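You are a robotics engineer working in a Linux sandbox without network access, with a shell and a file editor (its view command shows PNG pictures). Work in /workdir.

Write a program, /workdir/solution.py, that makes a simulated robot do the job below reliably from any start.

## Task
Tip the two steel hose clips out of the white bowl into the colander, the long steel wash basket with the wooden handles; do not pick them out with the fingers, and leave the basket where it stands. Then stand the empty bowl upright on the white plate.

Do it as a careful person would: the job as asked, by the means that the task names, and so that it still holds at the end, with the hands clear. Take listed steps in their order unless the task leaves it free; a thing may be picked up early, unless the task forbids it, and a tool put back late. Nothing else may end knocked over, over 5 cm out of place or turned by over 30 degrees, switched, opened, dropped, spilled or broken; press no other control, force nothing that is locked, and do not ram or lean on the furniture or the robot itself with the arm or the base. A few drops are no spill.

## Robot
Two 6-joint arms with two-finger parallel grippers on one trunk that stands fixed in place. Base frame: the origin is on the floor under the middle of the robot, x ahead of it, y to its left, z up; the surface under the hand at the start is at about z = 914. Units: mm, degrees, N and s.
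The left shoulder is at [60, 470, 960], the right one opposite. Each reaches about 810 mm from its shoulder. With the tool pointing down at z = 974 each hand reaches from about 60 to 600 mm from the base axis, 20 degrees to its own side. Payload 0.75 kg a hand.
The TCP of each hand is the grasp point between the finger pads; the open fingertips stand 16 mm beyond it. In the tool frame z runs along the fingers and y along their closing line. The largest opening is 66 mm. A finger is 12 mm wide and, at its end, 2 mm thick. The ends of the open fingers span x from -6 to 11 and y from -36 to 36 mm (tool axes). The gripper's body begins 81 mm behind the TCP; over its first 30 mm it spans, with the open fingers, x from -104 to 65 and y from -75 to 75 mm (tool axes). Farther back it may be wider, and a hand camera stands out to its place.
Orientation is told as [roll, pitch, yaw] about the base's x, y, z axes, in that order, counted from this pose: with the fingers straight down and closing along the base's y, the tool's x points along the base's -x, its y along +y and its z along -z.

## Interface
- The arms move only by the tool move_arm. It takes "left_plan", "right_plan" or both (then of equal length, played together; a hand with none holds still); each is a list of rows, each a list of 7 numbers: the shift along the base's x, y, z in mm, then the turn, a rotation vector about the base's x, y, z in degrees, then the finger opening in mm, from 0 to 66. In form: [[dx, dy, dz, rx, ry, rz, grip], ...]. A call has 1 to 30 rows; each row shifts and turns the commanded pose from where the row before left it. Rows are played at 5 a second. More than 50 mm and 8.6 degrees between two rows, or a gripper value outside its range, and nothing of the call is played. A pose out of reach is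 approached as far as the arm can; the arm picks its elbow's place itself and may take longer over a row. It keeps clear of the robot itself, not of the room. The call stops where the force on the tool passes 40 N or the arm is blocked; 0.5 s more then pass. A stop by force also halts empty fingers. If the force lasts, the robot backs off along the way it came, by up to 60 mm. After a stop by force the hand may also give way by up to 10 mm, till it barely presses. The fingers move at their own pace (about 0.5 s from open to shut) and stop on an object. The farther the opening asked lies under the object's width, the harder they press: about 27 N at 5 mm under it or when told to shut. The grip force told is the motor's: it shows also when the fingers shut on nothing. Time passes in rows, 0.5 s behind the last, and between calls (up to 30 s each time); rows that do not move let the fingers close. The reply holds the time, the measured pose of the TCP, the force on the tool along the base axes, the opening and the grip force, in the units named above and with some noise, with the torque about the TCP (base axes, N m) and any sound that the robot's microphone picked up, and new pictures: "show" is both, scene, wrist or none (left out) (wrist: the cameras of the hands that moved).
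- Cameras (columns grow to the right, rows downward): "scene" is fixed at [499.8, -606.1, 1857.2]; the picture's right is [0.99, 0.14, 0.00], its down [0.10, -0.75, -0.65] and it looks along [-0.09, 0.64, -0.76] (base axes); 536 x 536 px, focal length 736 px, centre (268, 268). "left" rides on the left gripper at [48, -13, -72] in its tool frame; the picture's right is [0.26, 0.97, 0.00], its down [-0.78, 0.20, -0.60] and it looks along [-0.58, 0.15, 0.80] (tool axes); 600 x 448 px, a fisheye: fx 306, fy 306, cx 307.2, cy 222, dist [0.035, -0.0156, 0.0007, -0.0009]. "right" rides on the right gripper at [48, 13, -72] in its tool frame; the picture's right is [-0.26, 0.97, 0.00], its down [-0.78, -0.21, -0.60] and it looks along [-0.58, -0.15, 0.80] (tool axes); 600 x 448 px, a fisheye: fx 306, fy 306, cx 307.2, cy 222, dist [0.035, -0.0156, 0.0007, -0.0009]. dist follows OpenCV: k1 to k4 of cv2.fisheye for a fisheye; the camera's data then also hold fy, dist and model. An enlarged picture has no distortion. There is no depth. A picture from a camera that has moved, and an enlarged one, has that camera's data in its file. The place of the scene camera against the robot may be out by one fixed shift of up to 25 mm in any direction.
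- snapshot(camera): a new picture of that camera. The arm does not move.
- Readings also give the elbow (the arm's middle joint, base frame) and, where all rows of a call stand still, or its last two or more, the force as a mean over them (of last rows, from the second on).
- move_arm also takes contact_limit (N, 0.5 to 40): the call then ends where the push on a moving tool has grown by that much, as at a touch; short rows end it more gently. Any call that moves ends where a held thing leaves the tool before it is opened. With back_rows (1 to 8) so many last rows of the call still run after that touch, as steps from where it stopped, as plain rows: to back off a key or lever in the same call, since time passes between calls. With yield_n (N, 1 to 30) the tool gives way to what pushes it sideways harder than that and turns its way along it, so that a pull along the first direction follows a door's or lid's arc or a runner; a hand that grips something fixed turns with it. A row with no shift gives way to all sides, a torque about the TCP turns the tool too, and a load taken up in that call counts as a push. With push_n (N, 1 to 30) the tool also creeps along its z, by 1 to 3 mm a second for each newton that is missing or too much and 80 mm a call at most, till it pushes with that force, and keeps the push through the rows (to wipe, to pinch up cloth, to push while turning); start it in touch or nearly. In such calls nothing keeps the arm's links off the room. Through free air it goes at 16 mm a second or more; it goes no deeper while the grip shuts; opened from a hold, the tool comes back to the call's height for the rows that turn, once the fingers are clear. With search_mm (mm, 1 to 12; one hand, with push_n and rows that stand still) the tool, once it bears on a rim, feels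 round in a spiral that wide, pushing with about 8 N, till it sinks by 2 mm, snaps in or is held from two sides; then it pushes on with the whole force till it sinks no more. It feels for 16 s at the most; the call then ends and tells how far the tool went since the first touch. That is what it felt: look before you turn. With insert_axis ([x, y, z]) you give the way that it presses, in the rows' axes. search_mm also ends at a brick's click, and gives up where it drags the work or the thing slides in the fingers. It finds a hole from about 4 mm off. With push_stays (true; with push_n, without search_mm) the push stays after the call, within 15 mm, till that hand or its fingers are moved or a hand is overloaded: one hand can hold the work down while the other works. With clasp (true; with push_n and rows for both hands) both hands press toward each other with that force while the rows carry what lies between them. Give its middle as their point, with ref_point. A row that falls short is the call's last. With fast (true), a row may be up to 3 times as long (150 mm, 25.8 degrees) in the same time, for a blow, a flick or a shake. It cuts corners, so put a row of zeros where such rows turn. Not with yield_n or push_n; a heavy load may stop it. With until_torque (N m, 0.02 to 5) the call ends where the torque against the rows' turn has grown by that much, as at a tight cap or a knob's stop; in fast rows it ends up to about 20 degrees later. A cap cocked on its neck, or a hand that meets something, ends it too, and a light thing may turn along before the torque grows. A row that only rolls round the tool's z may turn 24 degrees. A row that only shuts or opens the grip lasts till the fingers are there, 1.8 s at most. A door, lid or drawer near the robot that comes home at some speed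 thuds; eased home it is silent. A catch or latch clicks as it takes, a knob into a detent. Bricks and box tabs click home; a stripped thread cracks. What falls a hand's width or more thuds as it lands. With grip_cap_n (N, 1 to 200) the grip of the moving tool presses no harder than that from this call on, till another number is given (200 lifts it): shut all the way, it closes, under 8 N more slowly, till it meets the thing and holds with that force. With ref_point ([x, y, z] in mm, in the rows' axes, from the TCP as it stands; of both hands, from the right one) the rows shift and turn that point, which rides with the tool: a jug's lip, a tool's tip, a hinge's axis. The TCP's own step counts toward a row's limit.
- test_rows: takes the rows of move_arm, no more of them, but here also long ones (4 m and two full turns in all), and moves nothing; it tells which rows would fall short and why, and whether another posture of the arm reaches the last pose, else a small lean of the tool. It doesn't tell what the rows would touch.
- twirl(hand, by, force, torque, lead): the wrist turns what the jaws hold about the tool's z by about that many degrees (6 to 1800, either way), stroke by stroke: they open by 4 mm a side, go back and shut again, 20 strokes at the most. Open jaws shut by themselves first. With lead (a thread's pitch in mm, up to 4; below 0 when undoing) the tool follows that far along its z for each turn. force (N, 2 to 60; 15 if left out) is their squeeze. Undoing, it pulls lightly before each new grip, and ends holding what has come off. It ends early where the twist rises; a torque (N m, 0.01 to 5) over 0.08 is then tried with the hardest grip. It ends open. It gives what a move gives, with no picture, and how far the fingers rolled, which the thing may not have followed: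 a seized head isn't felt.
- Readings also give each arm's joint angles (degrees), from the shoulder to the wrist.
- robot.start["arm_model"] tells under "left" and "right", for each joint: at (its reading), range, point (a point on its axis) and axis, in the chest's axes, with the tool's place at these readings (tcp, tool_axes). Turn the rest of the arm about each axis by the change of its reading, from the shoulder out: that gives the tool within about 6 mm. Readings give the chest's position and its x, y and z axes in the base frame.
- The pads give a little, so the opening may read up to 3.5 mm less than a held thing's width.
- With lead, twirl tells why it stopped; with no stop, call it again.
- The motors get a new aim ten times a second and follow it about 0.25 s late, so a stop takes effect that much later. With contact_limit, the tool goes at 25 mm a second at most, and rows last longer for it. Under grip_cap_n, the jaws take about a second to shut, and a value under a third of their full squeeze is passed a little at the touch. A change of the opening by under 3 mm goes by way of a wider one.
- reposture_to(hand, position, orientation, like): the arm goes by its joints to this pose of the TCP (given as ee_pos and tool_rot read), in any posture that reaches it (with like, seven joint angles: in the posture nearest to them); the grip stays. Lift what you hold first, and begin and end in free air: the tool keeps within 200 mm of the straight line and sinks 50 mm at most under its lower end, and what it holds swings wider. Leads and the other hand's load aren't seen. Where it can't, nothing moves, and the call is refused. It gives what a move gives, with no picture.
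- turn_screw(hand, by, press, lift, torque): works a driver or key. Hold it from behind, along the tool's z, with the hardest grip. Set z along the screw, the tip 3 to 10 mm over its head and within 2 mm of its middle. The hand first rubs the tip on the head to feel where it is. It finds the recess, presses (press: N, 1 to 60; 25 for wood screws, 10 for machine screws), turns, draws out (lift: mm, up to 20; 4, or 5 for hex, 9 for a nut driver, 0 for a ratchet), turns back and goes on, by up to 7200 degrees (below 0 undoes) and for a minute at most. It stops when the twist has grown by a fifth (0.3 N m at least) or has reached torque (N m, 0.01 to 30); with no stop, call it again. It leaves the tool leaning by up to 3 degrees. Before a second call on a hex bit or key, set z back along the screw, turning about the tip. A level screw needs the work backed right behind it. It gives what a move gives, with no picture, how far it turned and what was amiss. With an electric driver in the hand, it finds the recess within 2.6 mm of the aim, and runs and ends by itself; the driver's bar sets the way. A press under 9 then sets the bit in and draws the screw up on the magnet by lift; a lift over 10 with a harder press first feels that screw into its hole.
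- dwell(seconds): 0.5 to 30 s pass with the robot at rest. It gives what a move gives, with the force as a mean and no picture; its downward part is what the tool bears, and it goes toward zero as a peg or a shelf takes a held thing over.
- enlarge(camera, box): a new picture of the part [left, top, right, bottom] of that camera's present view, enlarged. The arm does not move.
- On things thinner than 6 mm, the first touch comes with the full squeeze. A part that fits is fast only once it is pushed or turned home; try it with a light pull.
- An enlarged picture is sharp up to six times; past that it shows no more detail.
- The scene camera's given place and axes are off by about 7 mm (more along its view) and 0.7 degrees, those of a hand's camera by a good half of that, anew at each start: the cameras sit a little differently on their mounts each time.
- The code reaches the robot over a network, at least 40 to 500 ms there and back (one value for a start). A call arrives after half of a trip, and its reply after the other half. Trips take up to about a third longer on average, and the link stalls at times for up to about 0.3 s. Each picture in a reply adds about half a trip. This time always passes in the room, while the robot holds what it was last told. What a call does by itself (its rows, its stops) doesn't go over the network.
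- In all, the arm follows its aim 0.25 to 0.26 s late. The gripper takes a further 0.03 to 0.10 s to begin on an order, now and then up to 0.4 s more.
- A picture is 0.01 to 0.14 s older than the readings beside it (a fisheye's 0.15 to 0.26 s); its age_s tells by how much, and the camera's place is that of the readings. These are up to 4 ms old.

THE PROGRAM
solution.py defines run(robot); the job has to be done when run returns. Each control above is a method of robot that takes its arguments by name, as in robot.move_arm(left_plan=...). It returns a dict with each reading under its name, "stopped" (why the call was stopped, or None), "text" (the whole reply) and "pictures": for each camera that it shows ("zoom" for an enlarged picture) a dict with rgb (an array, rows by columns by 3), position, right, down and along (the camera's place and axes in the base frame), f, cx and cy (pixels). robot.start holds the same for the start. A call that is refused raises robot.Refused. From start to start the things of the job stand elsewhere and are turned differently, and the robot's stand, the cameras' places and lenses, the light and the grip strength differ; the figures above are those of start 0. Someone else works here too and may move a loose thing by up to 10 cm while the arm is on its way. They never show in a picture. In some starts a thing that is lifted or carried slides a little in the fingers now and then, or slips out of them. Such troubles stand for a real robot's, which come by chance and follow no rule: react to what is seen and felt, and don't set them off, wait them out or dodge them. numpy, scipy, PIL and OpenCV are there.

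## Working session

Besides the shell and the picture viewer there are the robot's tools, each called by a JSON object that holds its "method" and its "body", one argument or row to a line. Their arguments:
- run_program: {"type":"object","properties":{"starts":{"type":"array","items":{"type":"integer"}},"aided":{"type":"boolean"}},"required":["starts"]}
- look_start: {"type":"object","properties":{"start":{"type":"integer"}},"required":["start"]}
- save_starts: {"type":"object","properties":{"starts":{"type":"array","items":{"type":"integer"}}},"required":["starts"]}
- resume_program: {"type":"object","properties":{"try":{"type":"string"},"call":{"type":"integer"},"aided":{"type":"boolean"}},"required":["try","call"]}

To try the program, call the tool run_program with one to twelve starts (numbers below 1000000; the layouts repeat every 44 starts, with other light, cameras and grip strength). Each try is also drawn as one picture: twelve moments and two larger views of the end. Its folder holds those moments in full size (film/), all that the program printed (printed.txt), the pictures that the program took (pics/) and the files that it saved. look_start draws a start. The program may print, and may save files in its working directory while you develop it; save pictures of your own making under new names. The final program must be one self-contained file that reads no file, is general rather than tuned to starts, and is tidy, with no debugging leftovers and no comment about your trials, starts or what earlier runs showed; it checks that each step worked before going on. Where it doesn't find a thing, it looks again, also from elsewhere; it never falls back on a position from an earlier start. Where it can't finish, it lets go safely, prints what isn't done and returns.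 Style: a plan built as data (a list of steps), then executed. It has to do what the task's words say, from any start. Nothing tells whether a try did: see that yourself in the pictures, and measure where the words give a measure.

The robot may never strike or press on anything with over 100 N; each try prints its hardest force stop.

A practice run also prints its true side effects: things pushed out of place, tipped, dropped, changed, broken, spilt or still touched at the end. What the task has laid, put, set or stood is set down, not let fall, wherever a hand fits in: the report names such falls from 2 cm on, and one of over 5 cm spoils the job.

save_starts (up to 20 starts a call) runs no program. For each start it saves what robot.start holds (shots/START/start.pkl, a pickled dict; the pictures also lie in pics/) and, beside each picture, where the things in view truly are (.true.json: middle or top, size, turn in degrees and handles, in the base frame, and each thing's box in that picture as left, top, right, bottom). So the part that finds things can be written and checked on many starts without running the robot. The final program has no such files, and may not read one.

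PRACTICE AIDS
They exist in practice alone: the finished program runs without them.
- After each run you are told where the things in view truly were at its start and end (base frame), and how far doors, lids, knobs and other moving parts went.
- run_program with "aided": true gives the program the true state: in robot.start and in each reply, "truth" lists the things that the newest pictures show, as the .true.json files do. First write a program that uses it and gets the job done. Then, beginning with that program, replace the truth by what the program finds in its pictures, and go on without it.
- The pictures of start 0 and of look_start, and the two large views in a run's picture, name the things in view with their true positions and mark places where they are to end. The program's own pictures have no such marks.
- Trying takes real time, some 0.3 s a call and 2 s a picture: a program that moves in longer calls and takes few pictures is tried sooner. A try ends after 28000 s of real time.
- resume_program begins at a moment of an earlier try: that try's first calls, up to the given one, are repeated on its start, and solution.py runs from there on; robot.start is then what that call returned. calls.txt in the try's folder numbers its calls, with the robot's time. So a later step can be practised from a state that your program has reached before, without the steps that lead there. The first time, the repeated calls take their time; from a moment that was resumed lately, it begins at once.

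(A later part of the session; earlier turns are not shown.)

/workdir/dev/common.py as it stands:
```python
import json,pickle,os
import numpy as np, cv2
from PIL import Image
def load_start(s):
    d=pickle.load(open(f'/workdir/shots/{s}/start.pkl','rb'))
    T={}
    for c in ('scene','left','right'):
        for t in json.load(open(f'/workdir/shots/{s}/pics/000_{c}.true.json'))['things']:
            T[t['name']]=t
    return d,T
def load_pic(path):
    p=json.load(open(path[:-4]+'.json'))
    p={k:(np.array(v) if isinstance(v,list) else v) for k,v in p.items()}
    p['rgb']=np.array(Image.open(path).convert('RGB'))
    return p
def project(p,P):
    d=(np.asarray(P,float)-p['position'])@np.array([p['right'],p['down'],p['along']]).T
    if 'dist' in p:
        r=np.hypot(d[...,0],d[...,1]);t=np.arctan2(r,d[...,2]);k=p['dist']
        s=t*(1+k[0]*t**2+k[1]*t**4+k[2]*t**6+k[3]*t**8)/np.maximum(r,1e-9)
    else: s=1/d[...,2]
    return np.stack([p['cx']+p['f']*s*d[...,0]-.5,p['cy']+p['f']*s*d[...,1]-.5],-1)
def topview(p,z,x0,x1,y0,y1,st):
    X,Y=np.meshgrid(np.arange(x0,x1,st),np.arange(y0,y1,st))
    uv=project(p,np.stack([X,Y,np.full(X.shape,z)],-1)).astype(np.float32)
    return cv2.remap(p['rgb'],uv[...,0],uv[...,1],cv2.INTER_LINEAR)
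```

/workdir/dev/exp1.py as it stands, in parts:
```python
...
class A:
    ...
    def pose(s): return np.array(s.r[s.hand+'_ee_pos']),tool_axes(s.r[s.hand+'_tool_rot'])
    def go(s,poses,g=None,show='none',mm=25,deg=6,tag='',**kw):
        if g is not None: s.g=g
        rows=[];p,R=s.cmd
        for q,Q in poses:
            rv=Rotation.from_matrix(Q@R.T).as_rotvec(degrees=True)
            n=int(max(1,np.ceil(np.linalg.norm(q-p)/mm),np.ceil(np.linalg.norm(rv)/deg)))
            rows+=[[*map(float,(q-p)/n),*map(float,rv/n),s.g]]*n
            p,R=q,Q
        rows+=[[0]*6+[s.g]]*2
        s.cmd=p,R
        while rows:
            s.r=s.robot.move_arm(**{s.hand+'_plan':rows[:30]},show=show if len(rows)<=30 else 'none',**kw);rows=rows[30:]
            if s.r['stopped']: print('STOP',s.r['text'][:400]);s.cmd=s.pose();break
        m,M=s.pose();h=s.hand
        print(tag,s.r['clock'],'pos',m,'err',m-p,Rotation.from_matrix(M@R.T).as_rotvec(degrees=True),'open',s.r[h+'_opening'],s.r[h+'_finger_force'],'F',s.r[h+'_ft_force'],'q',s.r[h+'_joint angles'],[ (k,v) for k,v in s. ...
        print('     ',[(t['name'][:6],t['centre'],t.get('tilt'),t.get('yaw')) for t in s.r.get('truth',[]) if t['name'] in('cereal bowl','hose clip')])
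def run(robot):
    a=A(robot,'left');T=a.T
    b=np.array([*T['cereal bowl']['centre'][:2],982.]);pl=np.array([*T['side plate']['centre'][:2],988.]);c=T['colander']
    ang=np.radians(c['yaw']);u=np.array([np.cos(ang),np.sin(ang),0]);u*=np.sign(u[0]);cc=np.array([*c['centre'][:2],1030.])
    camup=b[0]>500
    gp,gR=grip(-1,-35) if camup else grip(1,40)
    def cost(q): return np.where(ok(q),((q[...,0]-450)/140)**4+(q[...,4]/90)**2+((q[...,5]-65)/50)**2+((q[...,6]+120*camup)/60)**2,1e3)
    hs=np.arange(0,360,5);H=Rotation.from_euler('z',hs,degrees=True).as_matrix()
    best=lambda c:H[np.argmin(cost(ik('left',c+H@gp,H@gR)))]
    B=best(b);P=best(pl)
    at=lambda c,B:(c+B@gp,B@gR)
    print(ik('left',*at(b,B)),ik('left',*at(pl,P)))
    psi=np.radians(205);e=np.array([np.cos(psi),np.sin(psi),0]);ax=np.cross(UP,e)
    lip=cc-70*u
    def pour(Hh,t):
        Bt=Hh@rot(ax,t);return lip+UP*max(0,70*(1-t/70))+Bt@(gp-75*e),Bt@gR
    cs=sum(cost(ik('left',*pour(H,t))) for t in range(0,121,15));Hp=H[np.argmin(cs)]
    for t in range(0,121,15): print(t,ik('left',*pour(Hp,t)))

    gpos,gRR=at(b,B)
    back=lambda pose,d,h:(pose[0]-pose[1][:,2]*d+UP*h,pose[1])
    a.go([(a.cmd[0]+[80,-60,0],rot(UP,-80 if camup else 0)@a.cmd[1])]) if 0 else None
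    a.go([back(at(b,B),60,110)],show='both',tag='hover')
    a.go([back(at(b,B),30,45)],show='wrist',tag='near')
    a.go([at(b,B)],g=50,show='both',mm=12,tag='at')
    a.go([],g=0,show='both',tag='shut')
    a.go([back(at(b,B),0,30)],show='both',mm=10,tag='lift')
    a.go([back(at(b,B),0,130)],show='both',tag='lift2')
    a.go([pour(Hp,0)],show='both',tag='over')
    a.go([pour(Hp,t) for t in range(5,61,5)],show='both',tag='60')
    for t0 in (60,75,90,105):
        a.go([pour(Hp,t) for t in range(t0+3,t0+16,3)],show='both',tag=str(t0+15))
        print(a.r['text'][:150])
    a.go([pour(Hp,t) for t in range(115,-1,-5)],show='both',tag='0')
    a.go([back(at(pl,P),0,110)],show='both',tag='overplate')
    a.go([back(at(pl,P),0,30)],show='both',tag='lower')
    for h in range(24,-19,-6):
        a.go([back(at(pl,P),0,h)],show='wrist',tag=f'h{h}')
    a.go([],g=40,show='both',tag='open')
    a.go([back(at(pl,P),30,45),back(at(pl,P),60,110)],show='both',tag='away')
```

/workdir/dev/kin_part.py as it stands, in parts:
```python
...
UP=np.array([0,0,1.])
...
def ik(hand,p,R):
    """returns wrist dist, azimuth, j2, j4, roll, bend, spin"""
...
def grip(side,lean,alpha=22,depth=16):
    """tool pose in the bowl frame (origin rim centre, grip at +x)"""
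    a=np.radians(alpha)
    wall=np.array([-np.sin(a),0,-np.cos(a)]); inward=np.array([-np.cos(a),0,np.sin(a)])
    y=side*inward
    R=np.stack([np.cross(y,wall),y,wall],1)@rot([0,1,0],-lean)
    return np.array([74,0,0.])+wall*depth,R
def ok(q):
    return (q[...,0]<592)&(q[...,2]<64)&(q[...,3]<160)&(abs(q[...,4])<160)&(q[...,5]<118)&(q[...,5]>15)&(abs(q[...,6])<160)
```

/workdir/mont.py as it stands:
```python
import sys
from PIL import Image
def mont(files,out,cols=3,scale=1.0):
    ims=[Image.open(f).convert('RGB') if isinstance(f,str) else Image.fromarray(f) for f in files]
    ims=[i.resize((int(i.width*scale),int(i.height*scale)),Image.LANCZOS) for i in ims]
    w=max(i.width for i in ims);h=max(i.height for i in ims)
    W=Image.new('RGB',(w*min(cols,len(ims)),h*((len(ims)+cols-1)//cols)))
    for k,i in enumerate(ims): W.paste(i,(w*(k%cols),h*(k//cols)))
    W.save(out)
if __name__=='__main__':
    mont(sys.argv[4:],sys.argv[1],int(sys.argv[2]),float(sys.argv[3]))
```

{"method": "run_program", "body": {
  "starts": [3,0],
  "aided": true
}}

```text
start 3: the program ran to its end; ended at 58 s after 25 calls; force stops 0; side effects: none; picture: runs/003_start3/film.png
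truly, at the start (base frame, mm): cereal bowl middle [470.0, 150.0, 948.0], turned -90.0 degrees; colander middle [471.0, -76.0, 963.0], turned 179.0 degrees; hose clip middle [468.0, 137.0, 930.0], turned -89.0 degrees; hose clip middle [472.0, 163.0, 930.0], turned -89.0 degrees; plate top [393.0, 392.0, 920.0], turned 164.0 degrees; side plate middle [393.0, 392.0, 924.0], turned 164.0 degrees; wood screw middle [595.0, -500.0, 968.0], slid to 0.0 (shut 0.0, open 24.0); sponge middle [585.0, 460.0, 930.0]; timber cleat middle [595.0, -500.0, 933.0], turned -90.0 degrees; cross screwdriver middle [545.0, -750.0, 929.0], turned -86.0 degrees; spoon middle [605.0, -315.0, 923.0], turned -2.0 degrees
truly, at the end (base frame, mm): cereal bowl middle [396.0, 392.0, 954.0], turned -29.0 degrees; colander middle [471.0, -76.0, 963.0], turned 179.0 degrees; hose clip middle [398.0, -47.0, 923.0], turned 16.0 degrees; hose clip middle [373.0, -59.0, 923.0], turned 16.0 degrees; plate top [393.0, 392.0, 920.0], turned 164.0 degrees; side plate middle [393.0, 392.0, 924.0], turned 164.0 degrees; sponge middle [585.0, 460.0, 930.0]; wood screw middle [595.0, -500.0, 968.0], slid to 0.0 (shut 0.0, open 24.0); cloth drawer middle [462.0, 304.0, 759.0], slid to 0.0 (shut 0.0, open 380.0); timber cleat middle [595.0, -500.0, 933.0], turned -90.0 degrees; cross screwdriver middle [545.0, -750.0, 929.0], turned -86.0 degrees; spoon middle [605.0, -315.0, 923.0], turned -2.0 degrees
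truly, parts that move: wood screw slides from 0 (shut) to 24 (open) mm: 0 at the start, 0 to 0 on the way, 0 at the end; cloth drawer slides from 0 (shut) to 380 (open) mm: 0 at the start, 0 to 0 on the way, 0 at the end; tool drawer slides from 0 (shut) to 380 (open) mm: 0 at the start, 0 to 0 on the way, 0 at the end
 977.0], 5, -18.0), ('hose c', [398.0, -47.0, 923.0], 175, 16.0), ('hose c', [373.0, -59.0, 923.0], 175, 16.0)]
h12 47.0 pos [408.6 324.7 985.8] err [-2.  -1.6  0.6] [-0.4 -0.2  0.2] open 10.4 27.2 F [-0.1, -2.3, 3.0] q [44.3, 0.9, 0.0, 114.9, -49.0, 67.3, 72.8] []
      [('cereal', [387.0, 393.0, 971.0], 5, -18.0), ('hose c', [398.0, -47.0, 923.0], 175, 16.0), ('hose c', [373.0, -59.0, 923.0], 175, 16.0)]
h6 48.3 pos [408.9 324.6 979.5] err [-1.7 -1.7  0.3] [-0.4 -0.2  0.2] open 10.4 27.2 F [0.4, -2.4, 3.8] q [44.2, 1.5, 0.0, 115.6, -49.5, 66.4, 73.9] []
      [('cereal', [387.0, 393.0, 964.0], 5, -18.0), ('hose c', [398.0, -47.0, 923.0], 175, 16.0), ('hose c', [373.0, -59.0, 923.0], 175, 16.0)]
h0 49.7 pos [408.5 325.3 972.6] err [-2.1 -1.  -0.6] [-0.4 -0.2  0.2] open 10.4 26.8 F [-0.2, -2.6, 3.6] q [44.2, 2.0, 0.0, 116.4, -50.0, 65.7, 75.0] []
      [('cereal', [387.0, 393.0, 958.0], 5, -18.0), ('hose c', [398.0, -47.0, 923.0], 175, 16.0), ('hose c', [373.0, -59.0, 923.0], 175, 16.0)]
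h-6 51.0 pos [409.8 325.6 971.4] err [-0.8 -0.7  4.2] [-0.1 -0.6 -0.3] open 10.4 27.8 F [-0.7, -5.1, 8.6] q [44.2, 2.1, 0.0, 116.9, -50.8, 65.0, 75.3] []
      [('cereal', [389.0, 394.0, 957.0], 5, -19.0), ('hose c', [398.0, -47.0, 923.0], 175, 16.0), ('hose c', [373.0, -59.0, 923.0], 175, 16.0)]
h-12 52.4 pos [410.9 325.7 970.4] err [ 0.3 -0.6  9.2] [ 0.1 -1.  -0.7] open 10.4 27.0 F [0.0, -4.6, 13.7] q [44.2, 2.2, 0.0, 117.2, -51.6, 64.5, 75.7] []
      [('cereal', [391.0, 394.0, 958.0], 6, -19.0), ('hose c', [398.0, -47.0, 923.0], 175, 16.0), ('hose c', [373.0, -59.0, 923.0], 175, 16.0)]
h-18 53.7 pos [412.6 325.1 968.5] err [ 2.  -1.2 13.3] [ 0.1 -1.6 -1.2] open 10.8 26.4 F [-0.9, -5.3, 19.0] q [44.3, 2.4, 0.0, 117.6, -52.6, 63.8, 76.6] []
      [('cereal', [393.0, 394.0, 959.0], 8, -20.0), ('hose c', [398.0, -47.0, 923.0], 175, 16.0), ('hose c', [373.0, -59.0, 923.0], 175, 16.0)]
open 55.0 pos [411.1 326.1 961.4] err [ 0.5 -0.2  6.2] [ 0.1 -0.8 -0.5] open 40.0 0.1 F [0.6, -4.2, 9.3] q [44.1, 3.1, 0.0, 117.9, -51.9, 63.6, 76.9] []
      [('cereal', [394.0, 395.0, 956.0], 4, -24.0), ('hose c', [398.0, -47.0, 923.0], 175, 16.0), ('hose c', [373.0, -59.0, 923.0], 175, 16.0)]
away 58.0 pos [ 379.9  300.2 1115.3] err [  2.1   0.5 -10.5] [ 1.7  1.  -0. ] open 40.0 0.0 F [1.1, 0.1, -9.1] q [50.9, -4.0, 0.0, 95.4, -45.0, 90.4, 57.3] []
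      [('cereal', [396.0, 392.0, 954.0], 0, -29.0), ('hose c', [398.0, -47.0, 923.0], 175, 16.0), ('hose c', [373.0, -59.0, 923.0], 175, 16.0)]

start 0: the program ran to its end; ended at 68 s after 25 calls; force stops 0; side effects: none; picture: runs/003_start0/film.png
truly, at the start (base frame, mm): cereal bowl middle [520.0, 100.0, 948.0], turned -90.0 degrees; colander middle [478.0, -89.0, 963.0], turned 178.0 degrees; hose clip middle [518.0, 87.0, 930.0], turned -89.0 degrees; hose clip middle [522.0, 113.0, 930.0], turned -89.0 degrees; plate top [414.0, 357.0, 920.0], turned 166.0 degrees; side plate middle [414.0, 357.0, 924.0], turned 166.0 degrees; wood screw middle [645.0, -550.0, 968.0], slid to 0.0 (shut 0.0, open 24.0); sponge middle [635.0, 410.0, 930.0]; timber cleat middle [645.0, -550.0, 933.0], turned -90.0 degrees
truly, at the end (base frame, mm): cereal bowl middle [419.0, 357.0, 954.0], turned -120.0 degrees; colander middle [478.0, -89.0, 963.0], turned 178.0 degrees; hose clip middle [502.0, -76.0, 923.0], turned 6.0 degrees; hose clip middle [476.0, -83.0, 923.0], turned 6.0 degrees; plate top [414.0, 357.0, 920.0], turned 166.0 degrees; side plate middle [414.0, 357.0, 924.0], turned 166.0 degrees; sponge middle [635.0, 410.0, 930.0]; wood screw middle [645.0, -550.0, 968.0], slid to 0.0 (shut 0.0, open 24.0); timber cleat middle [645.0, -550.0, 933.0], turned -90.0 degrees; cloth drawer middle [512.0, 254.0, 759.0], slid to 0.0 (shut 0.0, open 380.0); microfibre cloth middle [660.0, 663.0, 917.0], its own corners [[548.0, 775.0, 917.0], [547.0, 552.0, 917.0], [771.0, 550.0, 918.0], [773.0, 775.0, 918.0]], 100% lying open; dishwasher start button middle [479.0, 625.0, 746.0], slid to -0.0 (shut 0.0, open 3.0)
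truly, parts that move: wood screw slides from 0 (shut) to 24 (open) mm: 0 at the start, 0 to 0 on the way, 0 at the end; cloth drawer slides from 0 (shut) to 380 (open) mm: 0 at the start, 0 to 0 on the way, 0 at the end; tool drawer slides from 0 (shut) to 380 (open) mm: 0 at the start, 0 to 0 on the way, 0 at the end; dishwasher start button slides from 0 (shut) to 3 (open) mm: -0 at the start, -0 to -0 on the way, -0 at the end
      [('cereal', [412.0, 347.0, 979.0], 12, -131.0), ('hose c', [502.0, -76.0, 923.0], 175, 6.0), ('hose c', [476.0, -83.0, 923.0], 175, 6.0)]
h12 54.6 pos [349.9 387.9 986.3] err [-2.5  2.2  1.1] [1.3 0.5 0.1] open 9.6 27.6 F [0.3, 0.9, 4.3] q [-8.8, -8.5, 0.0, 123.1, 40.7, 74.9, 35.0] []
      [('cereal', [411.0, 346.0, 973.0], 12, -132.0), ('hose c', [502.0, -76.0, 923.0], 175, 6.0), ('hose c', [476.0, -83.0, 923.0], 175, 6.0)]
h6 56.3 pos [350.1 387.9 980.3] err [-2.3  2.2  1.1] [1.3 0.5 0.1] open 9.6 27.0 F [0.4, 1.2, 4.2] q [-8.8, -8.0, 0.0, 123.7, 40.9, 74.0, 34.2] []
      [('cereal', [411.0, 346.0, 967.0], 12, -132.0), ('hose c', [502.0, -76.0, 923.0], 175, 6.0), ('hose c', [476.0, -83.0, 923.0], 175, 6.0)]
h0 58.0 pos [350.2 387.7 974.3] err [-2.2  2.   1.1] [1.3 0.4 0.2] open 9.6 27.2 F [1.3, 0.6, 4.8] q [-8.8, -7.4, 0.0, 124.4, 41.2, 73.1, 33.3] []
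      [('cereal', [411.0, 346.0, 961.0], 12, -132.0), ('hose c', [502.0, -76.0, 923.0], 175, 6.0), ('hose c', [476.0, -83.0, 923.0], 175, 6.0)]
h-6 59.7 pos [351.  386.7 971.9] err [-1.4  1.   4.7] [ 0.9 -0.4  0. ] open 9.6 27.2 F [0.8, 2.6, 9.6] q [-8.8, -7.3, 0.0, 125.0, 41.9, 72.2, 32.0] []
      [('cereal', [411.0, 344.0, 961.0], 14, -132.0), ('hose c', [502.0, -76.0, 923.0], 175, 6.0), ('hose c', [476.0, -83.0, 923.0], 175, 6.0)]
h-12 61.4 pos [352.  386.3 966.7] err [-0.4  0.6  5.5] [ 0.7 -0.4 -0.1] open 9.6 27.2 F [-0.4, 1.9, 10.4] q [-8.8, -6.7, 0.0, 125.6, 42.4, 71.3, 31.0] []
      [('cereal', [410.0, 343.0, 964.0], 22, -133.0), ('hose c', [502.0, -76.0, 923.0], 175, 6.0), ('hose c', [476.0, -83.0, 923.0], 175, 6.0)]
h-18 63.0 pos [352.3 385.8 962.6] err [-0.1  0.1  7.4] [ 0.5 -1.  -0.3] open 9.6 26.7 F [0.1, 3.0, 12.7] q [-8.8, -6.2, 0.0, 126.1, 43.0, 70.5, 29.7] []
      [('cereal', [409.0, 342.0, 966.0], 27, -133.0), ('hose c', [502.0, -76.0, 923.0], 175, 6.0), ('hose c', [476.0, -83.0, 923.0], 175, 6.0)]
open 64.7 pos [352.6 386.5 959.9] err [0.2 0.8 4.7] [ 0.8 -0.6  0.2] open 39.7 0.2 F [2.4, 1.3, 7.0] q [-8.8, -6.0, 0.0, 126.3, 42.8, 70.0, 30.0] []
      [('cereal', [423.0, 348.0, 959.0], 9, -123.0), ('hose c', [502.0, -76.0, 923.0], 175, 6.0), ('hose c', [476.0, -83.0, 923.0], 175, 6.0)]
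away 67.9 pos [ 351.4  426.4 1121.2] err [ 1.2  1.7 -7.5] [0.8 1.5 0.3] open 39.4 0.1 F [-1.0, -2.4, -9.2] q [-16.3, -11.3, 0.0, 99.6, 39.0, 100.6, 46.8] []
      [('cereal', [419.0, 357.0, 954.0], 0, -120.0), ('hose c', [502.0, -76.0, 923.0], 175, 6.0), ('hose c', [476.0, -83.0, 923.0], 175, 6.0)]
```

```bash
cd /workdir; sed -n '11,42p' runs/003_start3/printed.txt | sed 's/ q \[.*//; s/\.0\b//g'; echo; sed -n '11,42p' runs/003_start0/printed.txt | sed 's/ q \[.*//; s/\.0\b//g'; python3 mont.py pics/m.png 4 0.7 $(for r in 3 0; do for k in 001 002 003 006 007 010 014 015; do echo runs/003_start$r/pics/${k}_left.png; done; done) || ls runs/003_start0/pics | grep left.png
```

```text
hover 3.8 pos [ 375.6  136.  1112.6] err [-2.5  3.3 -7.2] [ 0.3  0.4 -0. ] open 65.9 0 F [-6.7, 10.9, -6.4]
      [('cereal', [470, 150, 948], 0, -90), ('hose c', [468, 137, 930], 4, -89), ('hose c', [472, 163, 930], 5, -89)]
near 5.9 pos [ 394.5  120.  1035.7] err [-1.7 -1.9  2.2] [-0.3 -0.2 -0.5] open 65.9 0.1 F [1.2, -1.6, 6.4]
      [('cereal', [470, 150, 948], 0, -90), ('hose c', [468, 137, 930], 4, -89), ('hose c', [472, 163, 930], 5, -89)]
at 8.2 pos [412.7 109.9 968.5] err [-1.6 -1.1  1.3] [-0.4 -0.2 -0.6] open 50 0 F [1.1, -2.5, 6.9]
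      [('cereal', [470, 150, 948], 0, -90), ('hose c', [468, 137, 930], 4, -89), ('hose c', [472, 163, 930], 5, -89)]
shut 9.7 pos [413.1 110.3 967.3] err [-1.2 -0.7  0.1] [-0.5 -0.2 -0.2] open 10.8 26.7 F [-0.4, -0.1, 5.4]
      [('cereal', [469, 154, 950], 3, -86), ('hose c', [469, 140, 931], 6, -85), ('hose c', [470, 167, 932], 7, -85)]
lift 11.5 pos [410.2 112.6 969.4] err [ -4.1   1.6 -27.8] [1.7 2.5 0.2] open 10.8 27 F [-1.6, 1.6, -13.4]
      [('cereal', [465, 157, 950], 0, -86), ('hose c', [464, 144, 931], 4, -85), ('hose c', [465, 171, 932], 4, -85)]
lift2 13.8 pos [ 414.9  107.7 1067.7] err [  0.6  -3.3 -29.5] [1.9 2.6 0.4] open 11.2 26.8 F [1, -0.2, -13.8]
      [('cereal', [467, 154, 1044], 4, -84), ('hose c', [465, 139, 1026], 1, -82), ('hose c', [466, 166, 1025], 1, -82)]
over 17.2 pos [ 268.2 -115.8 1069.8] err [ -0.1   2.4 -15.4] [1.  1.2 0.2] open 11.2 27 F [-7.1, 23.5, -12.2]
      [('cereal', [336, -103, 1045], 5, -114), ('hose c', [327, -116, 1027], 2, -112), ('hose c', [341, -93, 1026], 3, -112)]
60 20.8 pos [ 319.8  -96.5 1120.4] err [  3.5  -6.  -30.5] [2.4 1.3 0.2] open 11.2 27.2 F [11.4, -17.1, -0.4]
      [('cereal', [339, -108, 1050], 65, -88), ('hose c', [366, -88, 1010], 13, -128)]
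75 23.1 pos [ 344.5  -76.7 1148.1] err [  0.9  -2.  -10. ] [1.1 0.1 0.4] open 11.2 26.8 F [-4.1, 2.7, 0.5]
      [('cereal', [350, -99, 1078], 79, -73), ('hose c', [407, -74, 1010], 45, -146)]
clock: 23.1
left_ee_pos: [344.5, -76.7, 1148.1]
left_tool_rot: [-75.1, -42.1, -24.2]
left_ft_force: [-4.1, 2.7, 0.5]
left_mean force: [-2.57, 0.99, 0.
90 25.3 pos [ 373.8  -59.3 1158.2] err [ 0.  -2.  -8.4] [0.9 0.1 0.6] open 11.2 26.7 F [1.4, -3.5, 3.1]
      [('cereal', [366, -91, 1091], 93, -54), ('hose c', [398, -47, 923], 175, 16), ('hose c', [373, -59, 923], 175, 16)]
clock: 25.3
left_ee_pos: [373.8, -59.3, 1158.2]
left_tool_rot: [-89.8, -32.5, -14.8]
left_ft_force: [1.4, -3.5, 3.1]
left_mean force: [1.28, -2.66, 3.
105 27.5 pos [ 403.5  -41.8 1157.8] err [-1.4 -2.4 -8. ] [ 1.3 -0.2  0.5] open 10.4 27 F [1.1, -1.4, 3.4]
      [('cereal', [390, -81, 1096], 101, -40), ('hose c', [398, -47, 923], 175, 16), ('hose c', [373, -59, 923], 175, 16)]

hover 4.3 pos [ 429.6  128.7 1119.4] err [-1.3  1.9 -3.3] [1.6 0.9 0.3] open 65.9 0 F [-7.9, 7.6, -2.4]
      [('cereal', [520, 100, 948], 0, -90), ('hose c', [518, 87, 930], 4, -89), ('hose c', [522, 113, 930], 5, -89)]
near 6.8 pos [ 441.1  113.2 1036.6] err [-0.5  2.8  1.6] [1.2 0.4 0.4] open 65.9 0.1 F [2.8, -0.7, 7.7]
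      [('cereal', [520, 100, 948], 0, -90), ('hose c', [518, 87, 930], 4, -89), ('hose c', [522, 113, 930], 5, -89)]
at 9.4 pos [453.   96.1 968.8] err [0.7 2.  1.6] [1.1 0.2 0.5] open 49.9 0.2 F [2.3, -1.6, 7.7]
      [('cereal', [520, 100, 948], 0, -90), ('hose c', [518, 87, 930], 4, -89), ('hose c', [522, 113, 930], 5, -89)]
shut 11.5 pos [452.2  95.9 967.2] err [-0.1  1.8  0. ] [1.2 0.4 0.5] open 12.8 27 F [-4.1, 2.9, 2.5]
      [('cereal', [523, 98, 948], 1, -92), ('hose c', [521, 84, 929], 4, -90), ('hose c', [526, 111, 931], 4, -90)]
lift 13.7 pos [449.6  97.  974.6] err [ -2.7   2.9 -22.6] [2.9 2.6 0.3] open 12.5 26.4 F [-6.7, 5.5, -10.4]
      [('cereal', [520, 98, 955], 2, -94), ('hose c', [519, 84, 936], 5, -92), ('hose c', [524, 111, 938], 5, -92)]
lift2 16.2 pos [ 454.8   92.8 1061.3] err [  2.5  -1.3 -35.9] [3.7 3.6 0.4] open 12.5 26.9 F [1, -1.3, -12.7]
      [('cereal', [525, 92, 1039], 2, -94), ('hose c', [522, 78, 1020], 2, -93), ('hose c', [528, 105, 1021], 2, -93)]
over 20.2 pos [ 271.9 -117.3 1072.9] err [ -0.2   1.  -12.3] [2.3 1.3 0.7] open 12.5 27.1 F [-7.9, 27.8, -15.2]
      [('cereal', [340, -128, 1052], 2, -100), ('hose c', [336, -142, 1034], 2, -98), ('hose c', [344, -116, 1034], 2, -98)]
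60 24.3 pos [ 325.   -96.1 1138.3] err [  2.7  -1.3 -12.6] [ 2.7  0.7 -0.5] open 12.5 26.8 F [-15.3, 17, -9.9]
      [('cereal', [350, -125, 1071], 61, -81), ('hose c', [371, -138, 1040], 17, -68), ('hose c', [365, -112, 1034], 17, -68)]
75 26.9 pos [ 352.6  -83.2 1143.7] err [  1.7  -1.7 -14.4] [ 2.7  0.5 -0.5] open 9.9 27.5 F [-23.2, 21.2, -12.5]
      [('cereal', [379, -119, 1079], 62, -79), ('hose c', [404, -128, 1047], 14, -76), ('hose c', [402, -102, 1041], 14, -76)]
clock: 26.9
left_ee_pos: [352.6, -83.2, 1143.7]
left_tool_rot: [69.6, 39.3, 142.7]
left_ft_force: [-23.2, 21.2, -12.5]
left_mean force: [-12.79, 11.6,
90 29.5 pos [ 384.9  -69.4 1151. ] err [  2.4  -2.6 -15.6] [ 2.6  0.5 -0.4] open 9.9 27.3 F [-23.9, 19.8, -10.3]
      [('cereal', [397, -112, 1084], 77, -67), ('hose c', [414, -124, 1049], 25, -72), ('hose c', [410, -99, 1040], 25, -72)]
clock: 29.5
left_ee_pos: [384.9, -69.4, 1151]
left_tool_rot: [85.1, 31.1, 152.5]
left_ft_force: [-23.9, 19.8, -10.3]
left_mean force: [-22.02, 17.93
105 32.1 pos [ 416.8  -55.1 1154.6] err [  1.8  -3.5 -11.2] [ 2.  -0.3 -0.4] open 9.9 27.2 F [-8.7, 5.6, -1.7]
      [('cereal', [416, -105, 1090], 90, -55), ('hose c', [502, -76, 923], 175, 6), ('hose c', [476, -83, 923], 175, 6)]
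```

View /workdir/runs/003_start3/film.png

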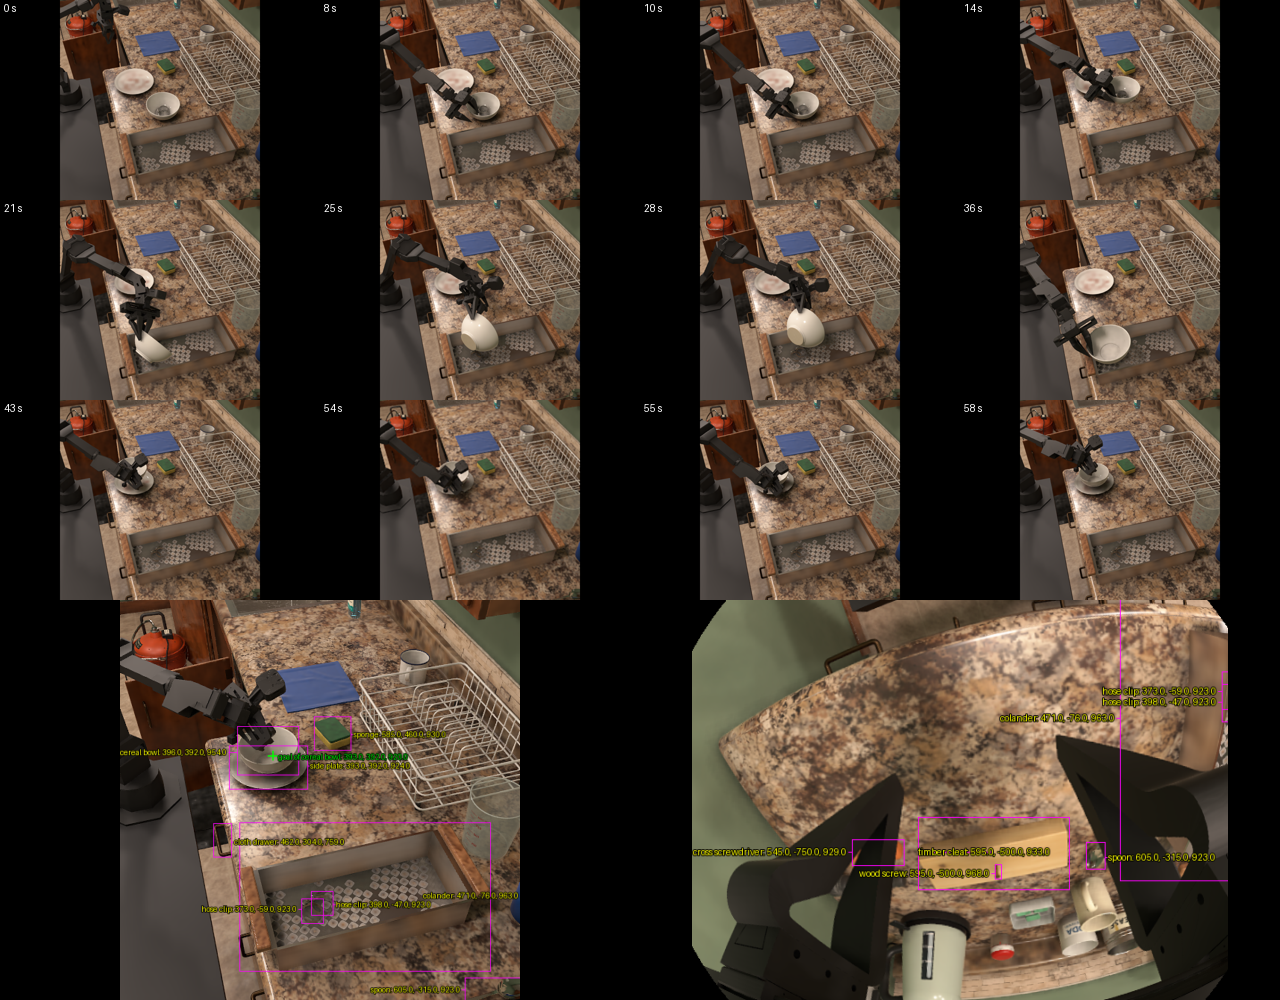

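View /workdir/pics/m.png

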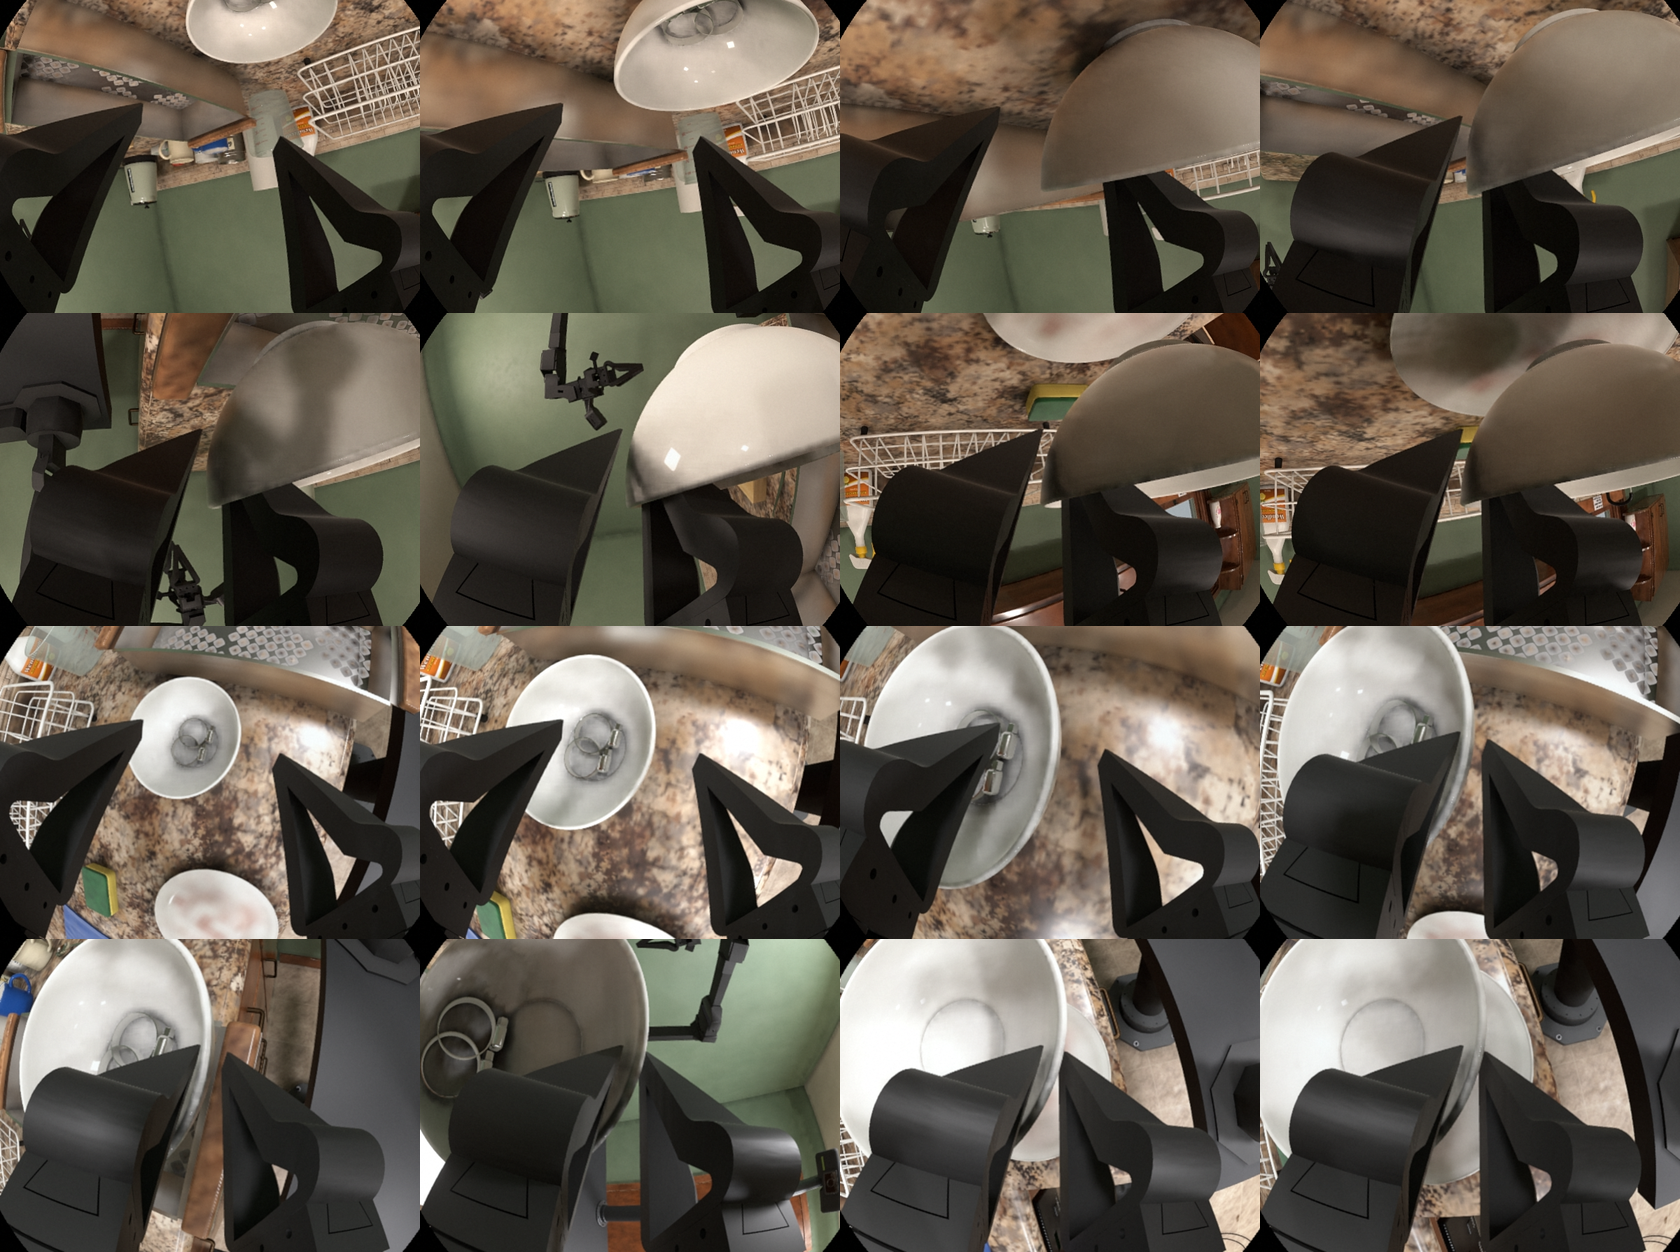

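```bash
cd /workdir/dev; cat > t3.py <<'E'
from common import *
import sys; sys.path.insert(0,'/workdir')
from mont import mont
p=load_pic('/workdir/runs/002_start2/pics/004_zoom.png')
X,Z=np.meshgrid(np.arange(180,480,.4),np.arange(1440,1100,-.4))
uv=project(p,np.stack([X,np.full(X.shape,-470),Z],-1)).astype(np.float32)
im=cv2.remap(p['rgb'],uv[...,0],uv[...,1],cv2.INTER_CUBIC)
im=(255*(im/255.)**.55).astype(np.uint8)
for x in range(180,480,20):
    cv2.line(im,(int((x-180)/.4),0),(int((x-180)/.4),850),(255,255,0),1);cv2.putText(im,str(x),(int((x-180)/.4)+2,12),0,.4,(255,0,0))
for z in range(1440,1100,-20):
    cv2.line(im,(0,int((1440-z)/.4)),(750,int((1440-z)/.4)),(255,255,0),1);cv2.putText(im,str(z),(2,int((1440-z)/.4)-2),0,.4,(255,0,0))
a=np.array(Image.open('/workdir/runs/003_start0/pics/004_scene.png').convert('RGB').crop((170,90,420,360)).resize((750,810),Image.LANCZOS))
mont([im,a],'/workdir/pics/m.png',2,1)
E
python3 t3.py
```

```text
(no output)
```

View /workdir/pics/m.png

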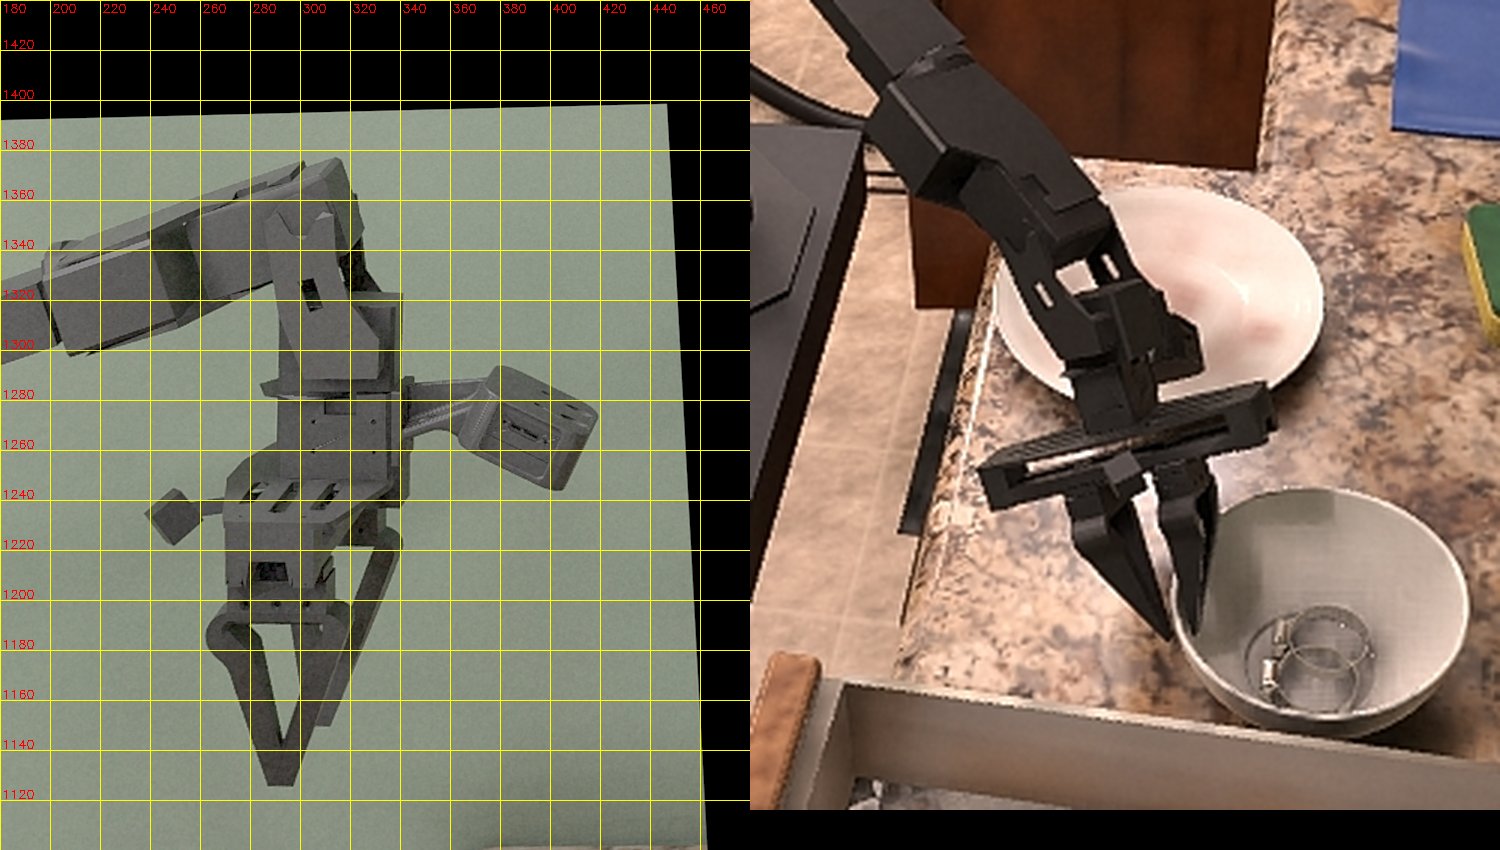

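```bash
cd /workdir; python3 - <<'E'
s=open('dev/exp1.py').read()
s=s[:s.index("    gpos,gRR=at(b,B)")]
s=s.replace("camup=b[0]>500\n    gp,gR=grip(-1,-35) if camup else grip(1,40)","""camup=True
    par={394414:(-35,22,16),415417:(-35,28,24),363353:(-35,32,30),382387:(-25,22,16),344505:(-25,28,24),364379:(-15,28,24),328435:(-45,28,22),377336:(-45,22,14),394395:(-35,22,8),389402:(-35,28,24),411339:(-35,22,16),336376:(-15,22,16)}[int(pl[0]*1000+pl[1])]
    log=open('log.txt','w');print('PAR',par,file=log);a.log=log
    gp,gR=grip(-1,*par);a.grip=gp,gR""")
i=s.index("        print(tag");j=s.index("def run")
s=s[:i]+'''        s.T.update({t['name']:t for t in s.r.get('truth',[])});t=s.T['cereal bowl']
        B=M@s.grip[1].T;c=m-B@s.grip[0]-34*B[:,2]
        print(tag,s.r['clock'],'ez %.0f'%(m-p)[2],'op',s.r[h+'_opening'],s.r[h+'_finger_force'],'tilt %.0f'%np.degrees(np.arccos(B[2,2])),t['tilt'],'dc',(M.T@(t['centre']-c)).round(),[(k,v) for k,v in s.r.items() if not k.startswith(('left','right','chest','clock','text','truth','pictures','stopped'))],file=s.log,flush=True)
'''+s[j:]
s=s.replace("print('STOP',s.r['text'][:400])","print('STOP',s.r['stopped'],file=s.log)")
s=s.replace("    print(ik('left',*at(b,B)),ik('left',*at(pl,P)))\n","").replace("    for t in range(0,121,15): print(t,ik('left',*pour(Hp,t)))\n","")
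s=s.replace("def cost(q): return np.where(ok(q),","def cost(q): return np.where(ok(q),0,1e3)+np.where(True,").replace("1030.","1045.")
s+='''
    back=lambda pose,d,h:(pose[0]-pose[1][:,2]*d+UP*h,pose[1])
    a.go([back(at(b,B),60,110)],show='wrist',tag='hover')
    b[:2]=a.T['cereal bowl']['centre'][:2]
    a.go([back(at(b,B),30,55)],show='wrist',tag='near')
    a.go([at(b,B)],g=50,mm=12,tag='at')
    a.go([],g=0,show='wrist',tag='shut')
    a.go([back(at(b,B),0,50)],mm=10,tag='lift')
    a.go([back(at(b,B),0,150)],show='wrist',tag='lift2')
    a.go([pour(Hp,0)],show='both',tag='over')
    for t0 in range(0,120,20):
        a.go([pour(Hp,t) for t in range(t0+4,t0+21,4)],show='wrist',tag=str(t0+20))
    a.go([pour(Hp,t) for t in range(115,-1,-5)],show='both',tag='0')
    pl[:2]=a.T['side plate']['centre'][:2]
    a.go([back(at(pl,P),0,120)],show='wrist',tag='overplate')
    a.go([back(at(pl,P),0,25)],tag='lower')
    a.go([back(at(pl,P),0,-20)],mm=3,tag='touch',contact_limit=3)
    a.go([],g=45,tag='open')
    a.go([back(at(pl,P),30,45),back(at(pl,P),60,110)],show='both',tag='away')
'''
open('dev/exp2.py','w').write(s)
E
cat dev/kin_part.py dev/exp2.py > solution.py
```

```text
(no output)
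```

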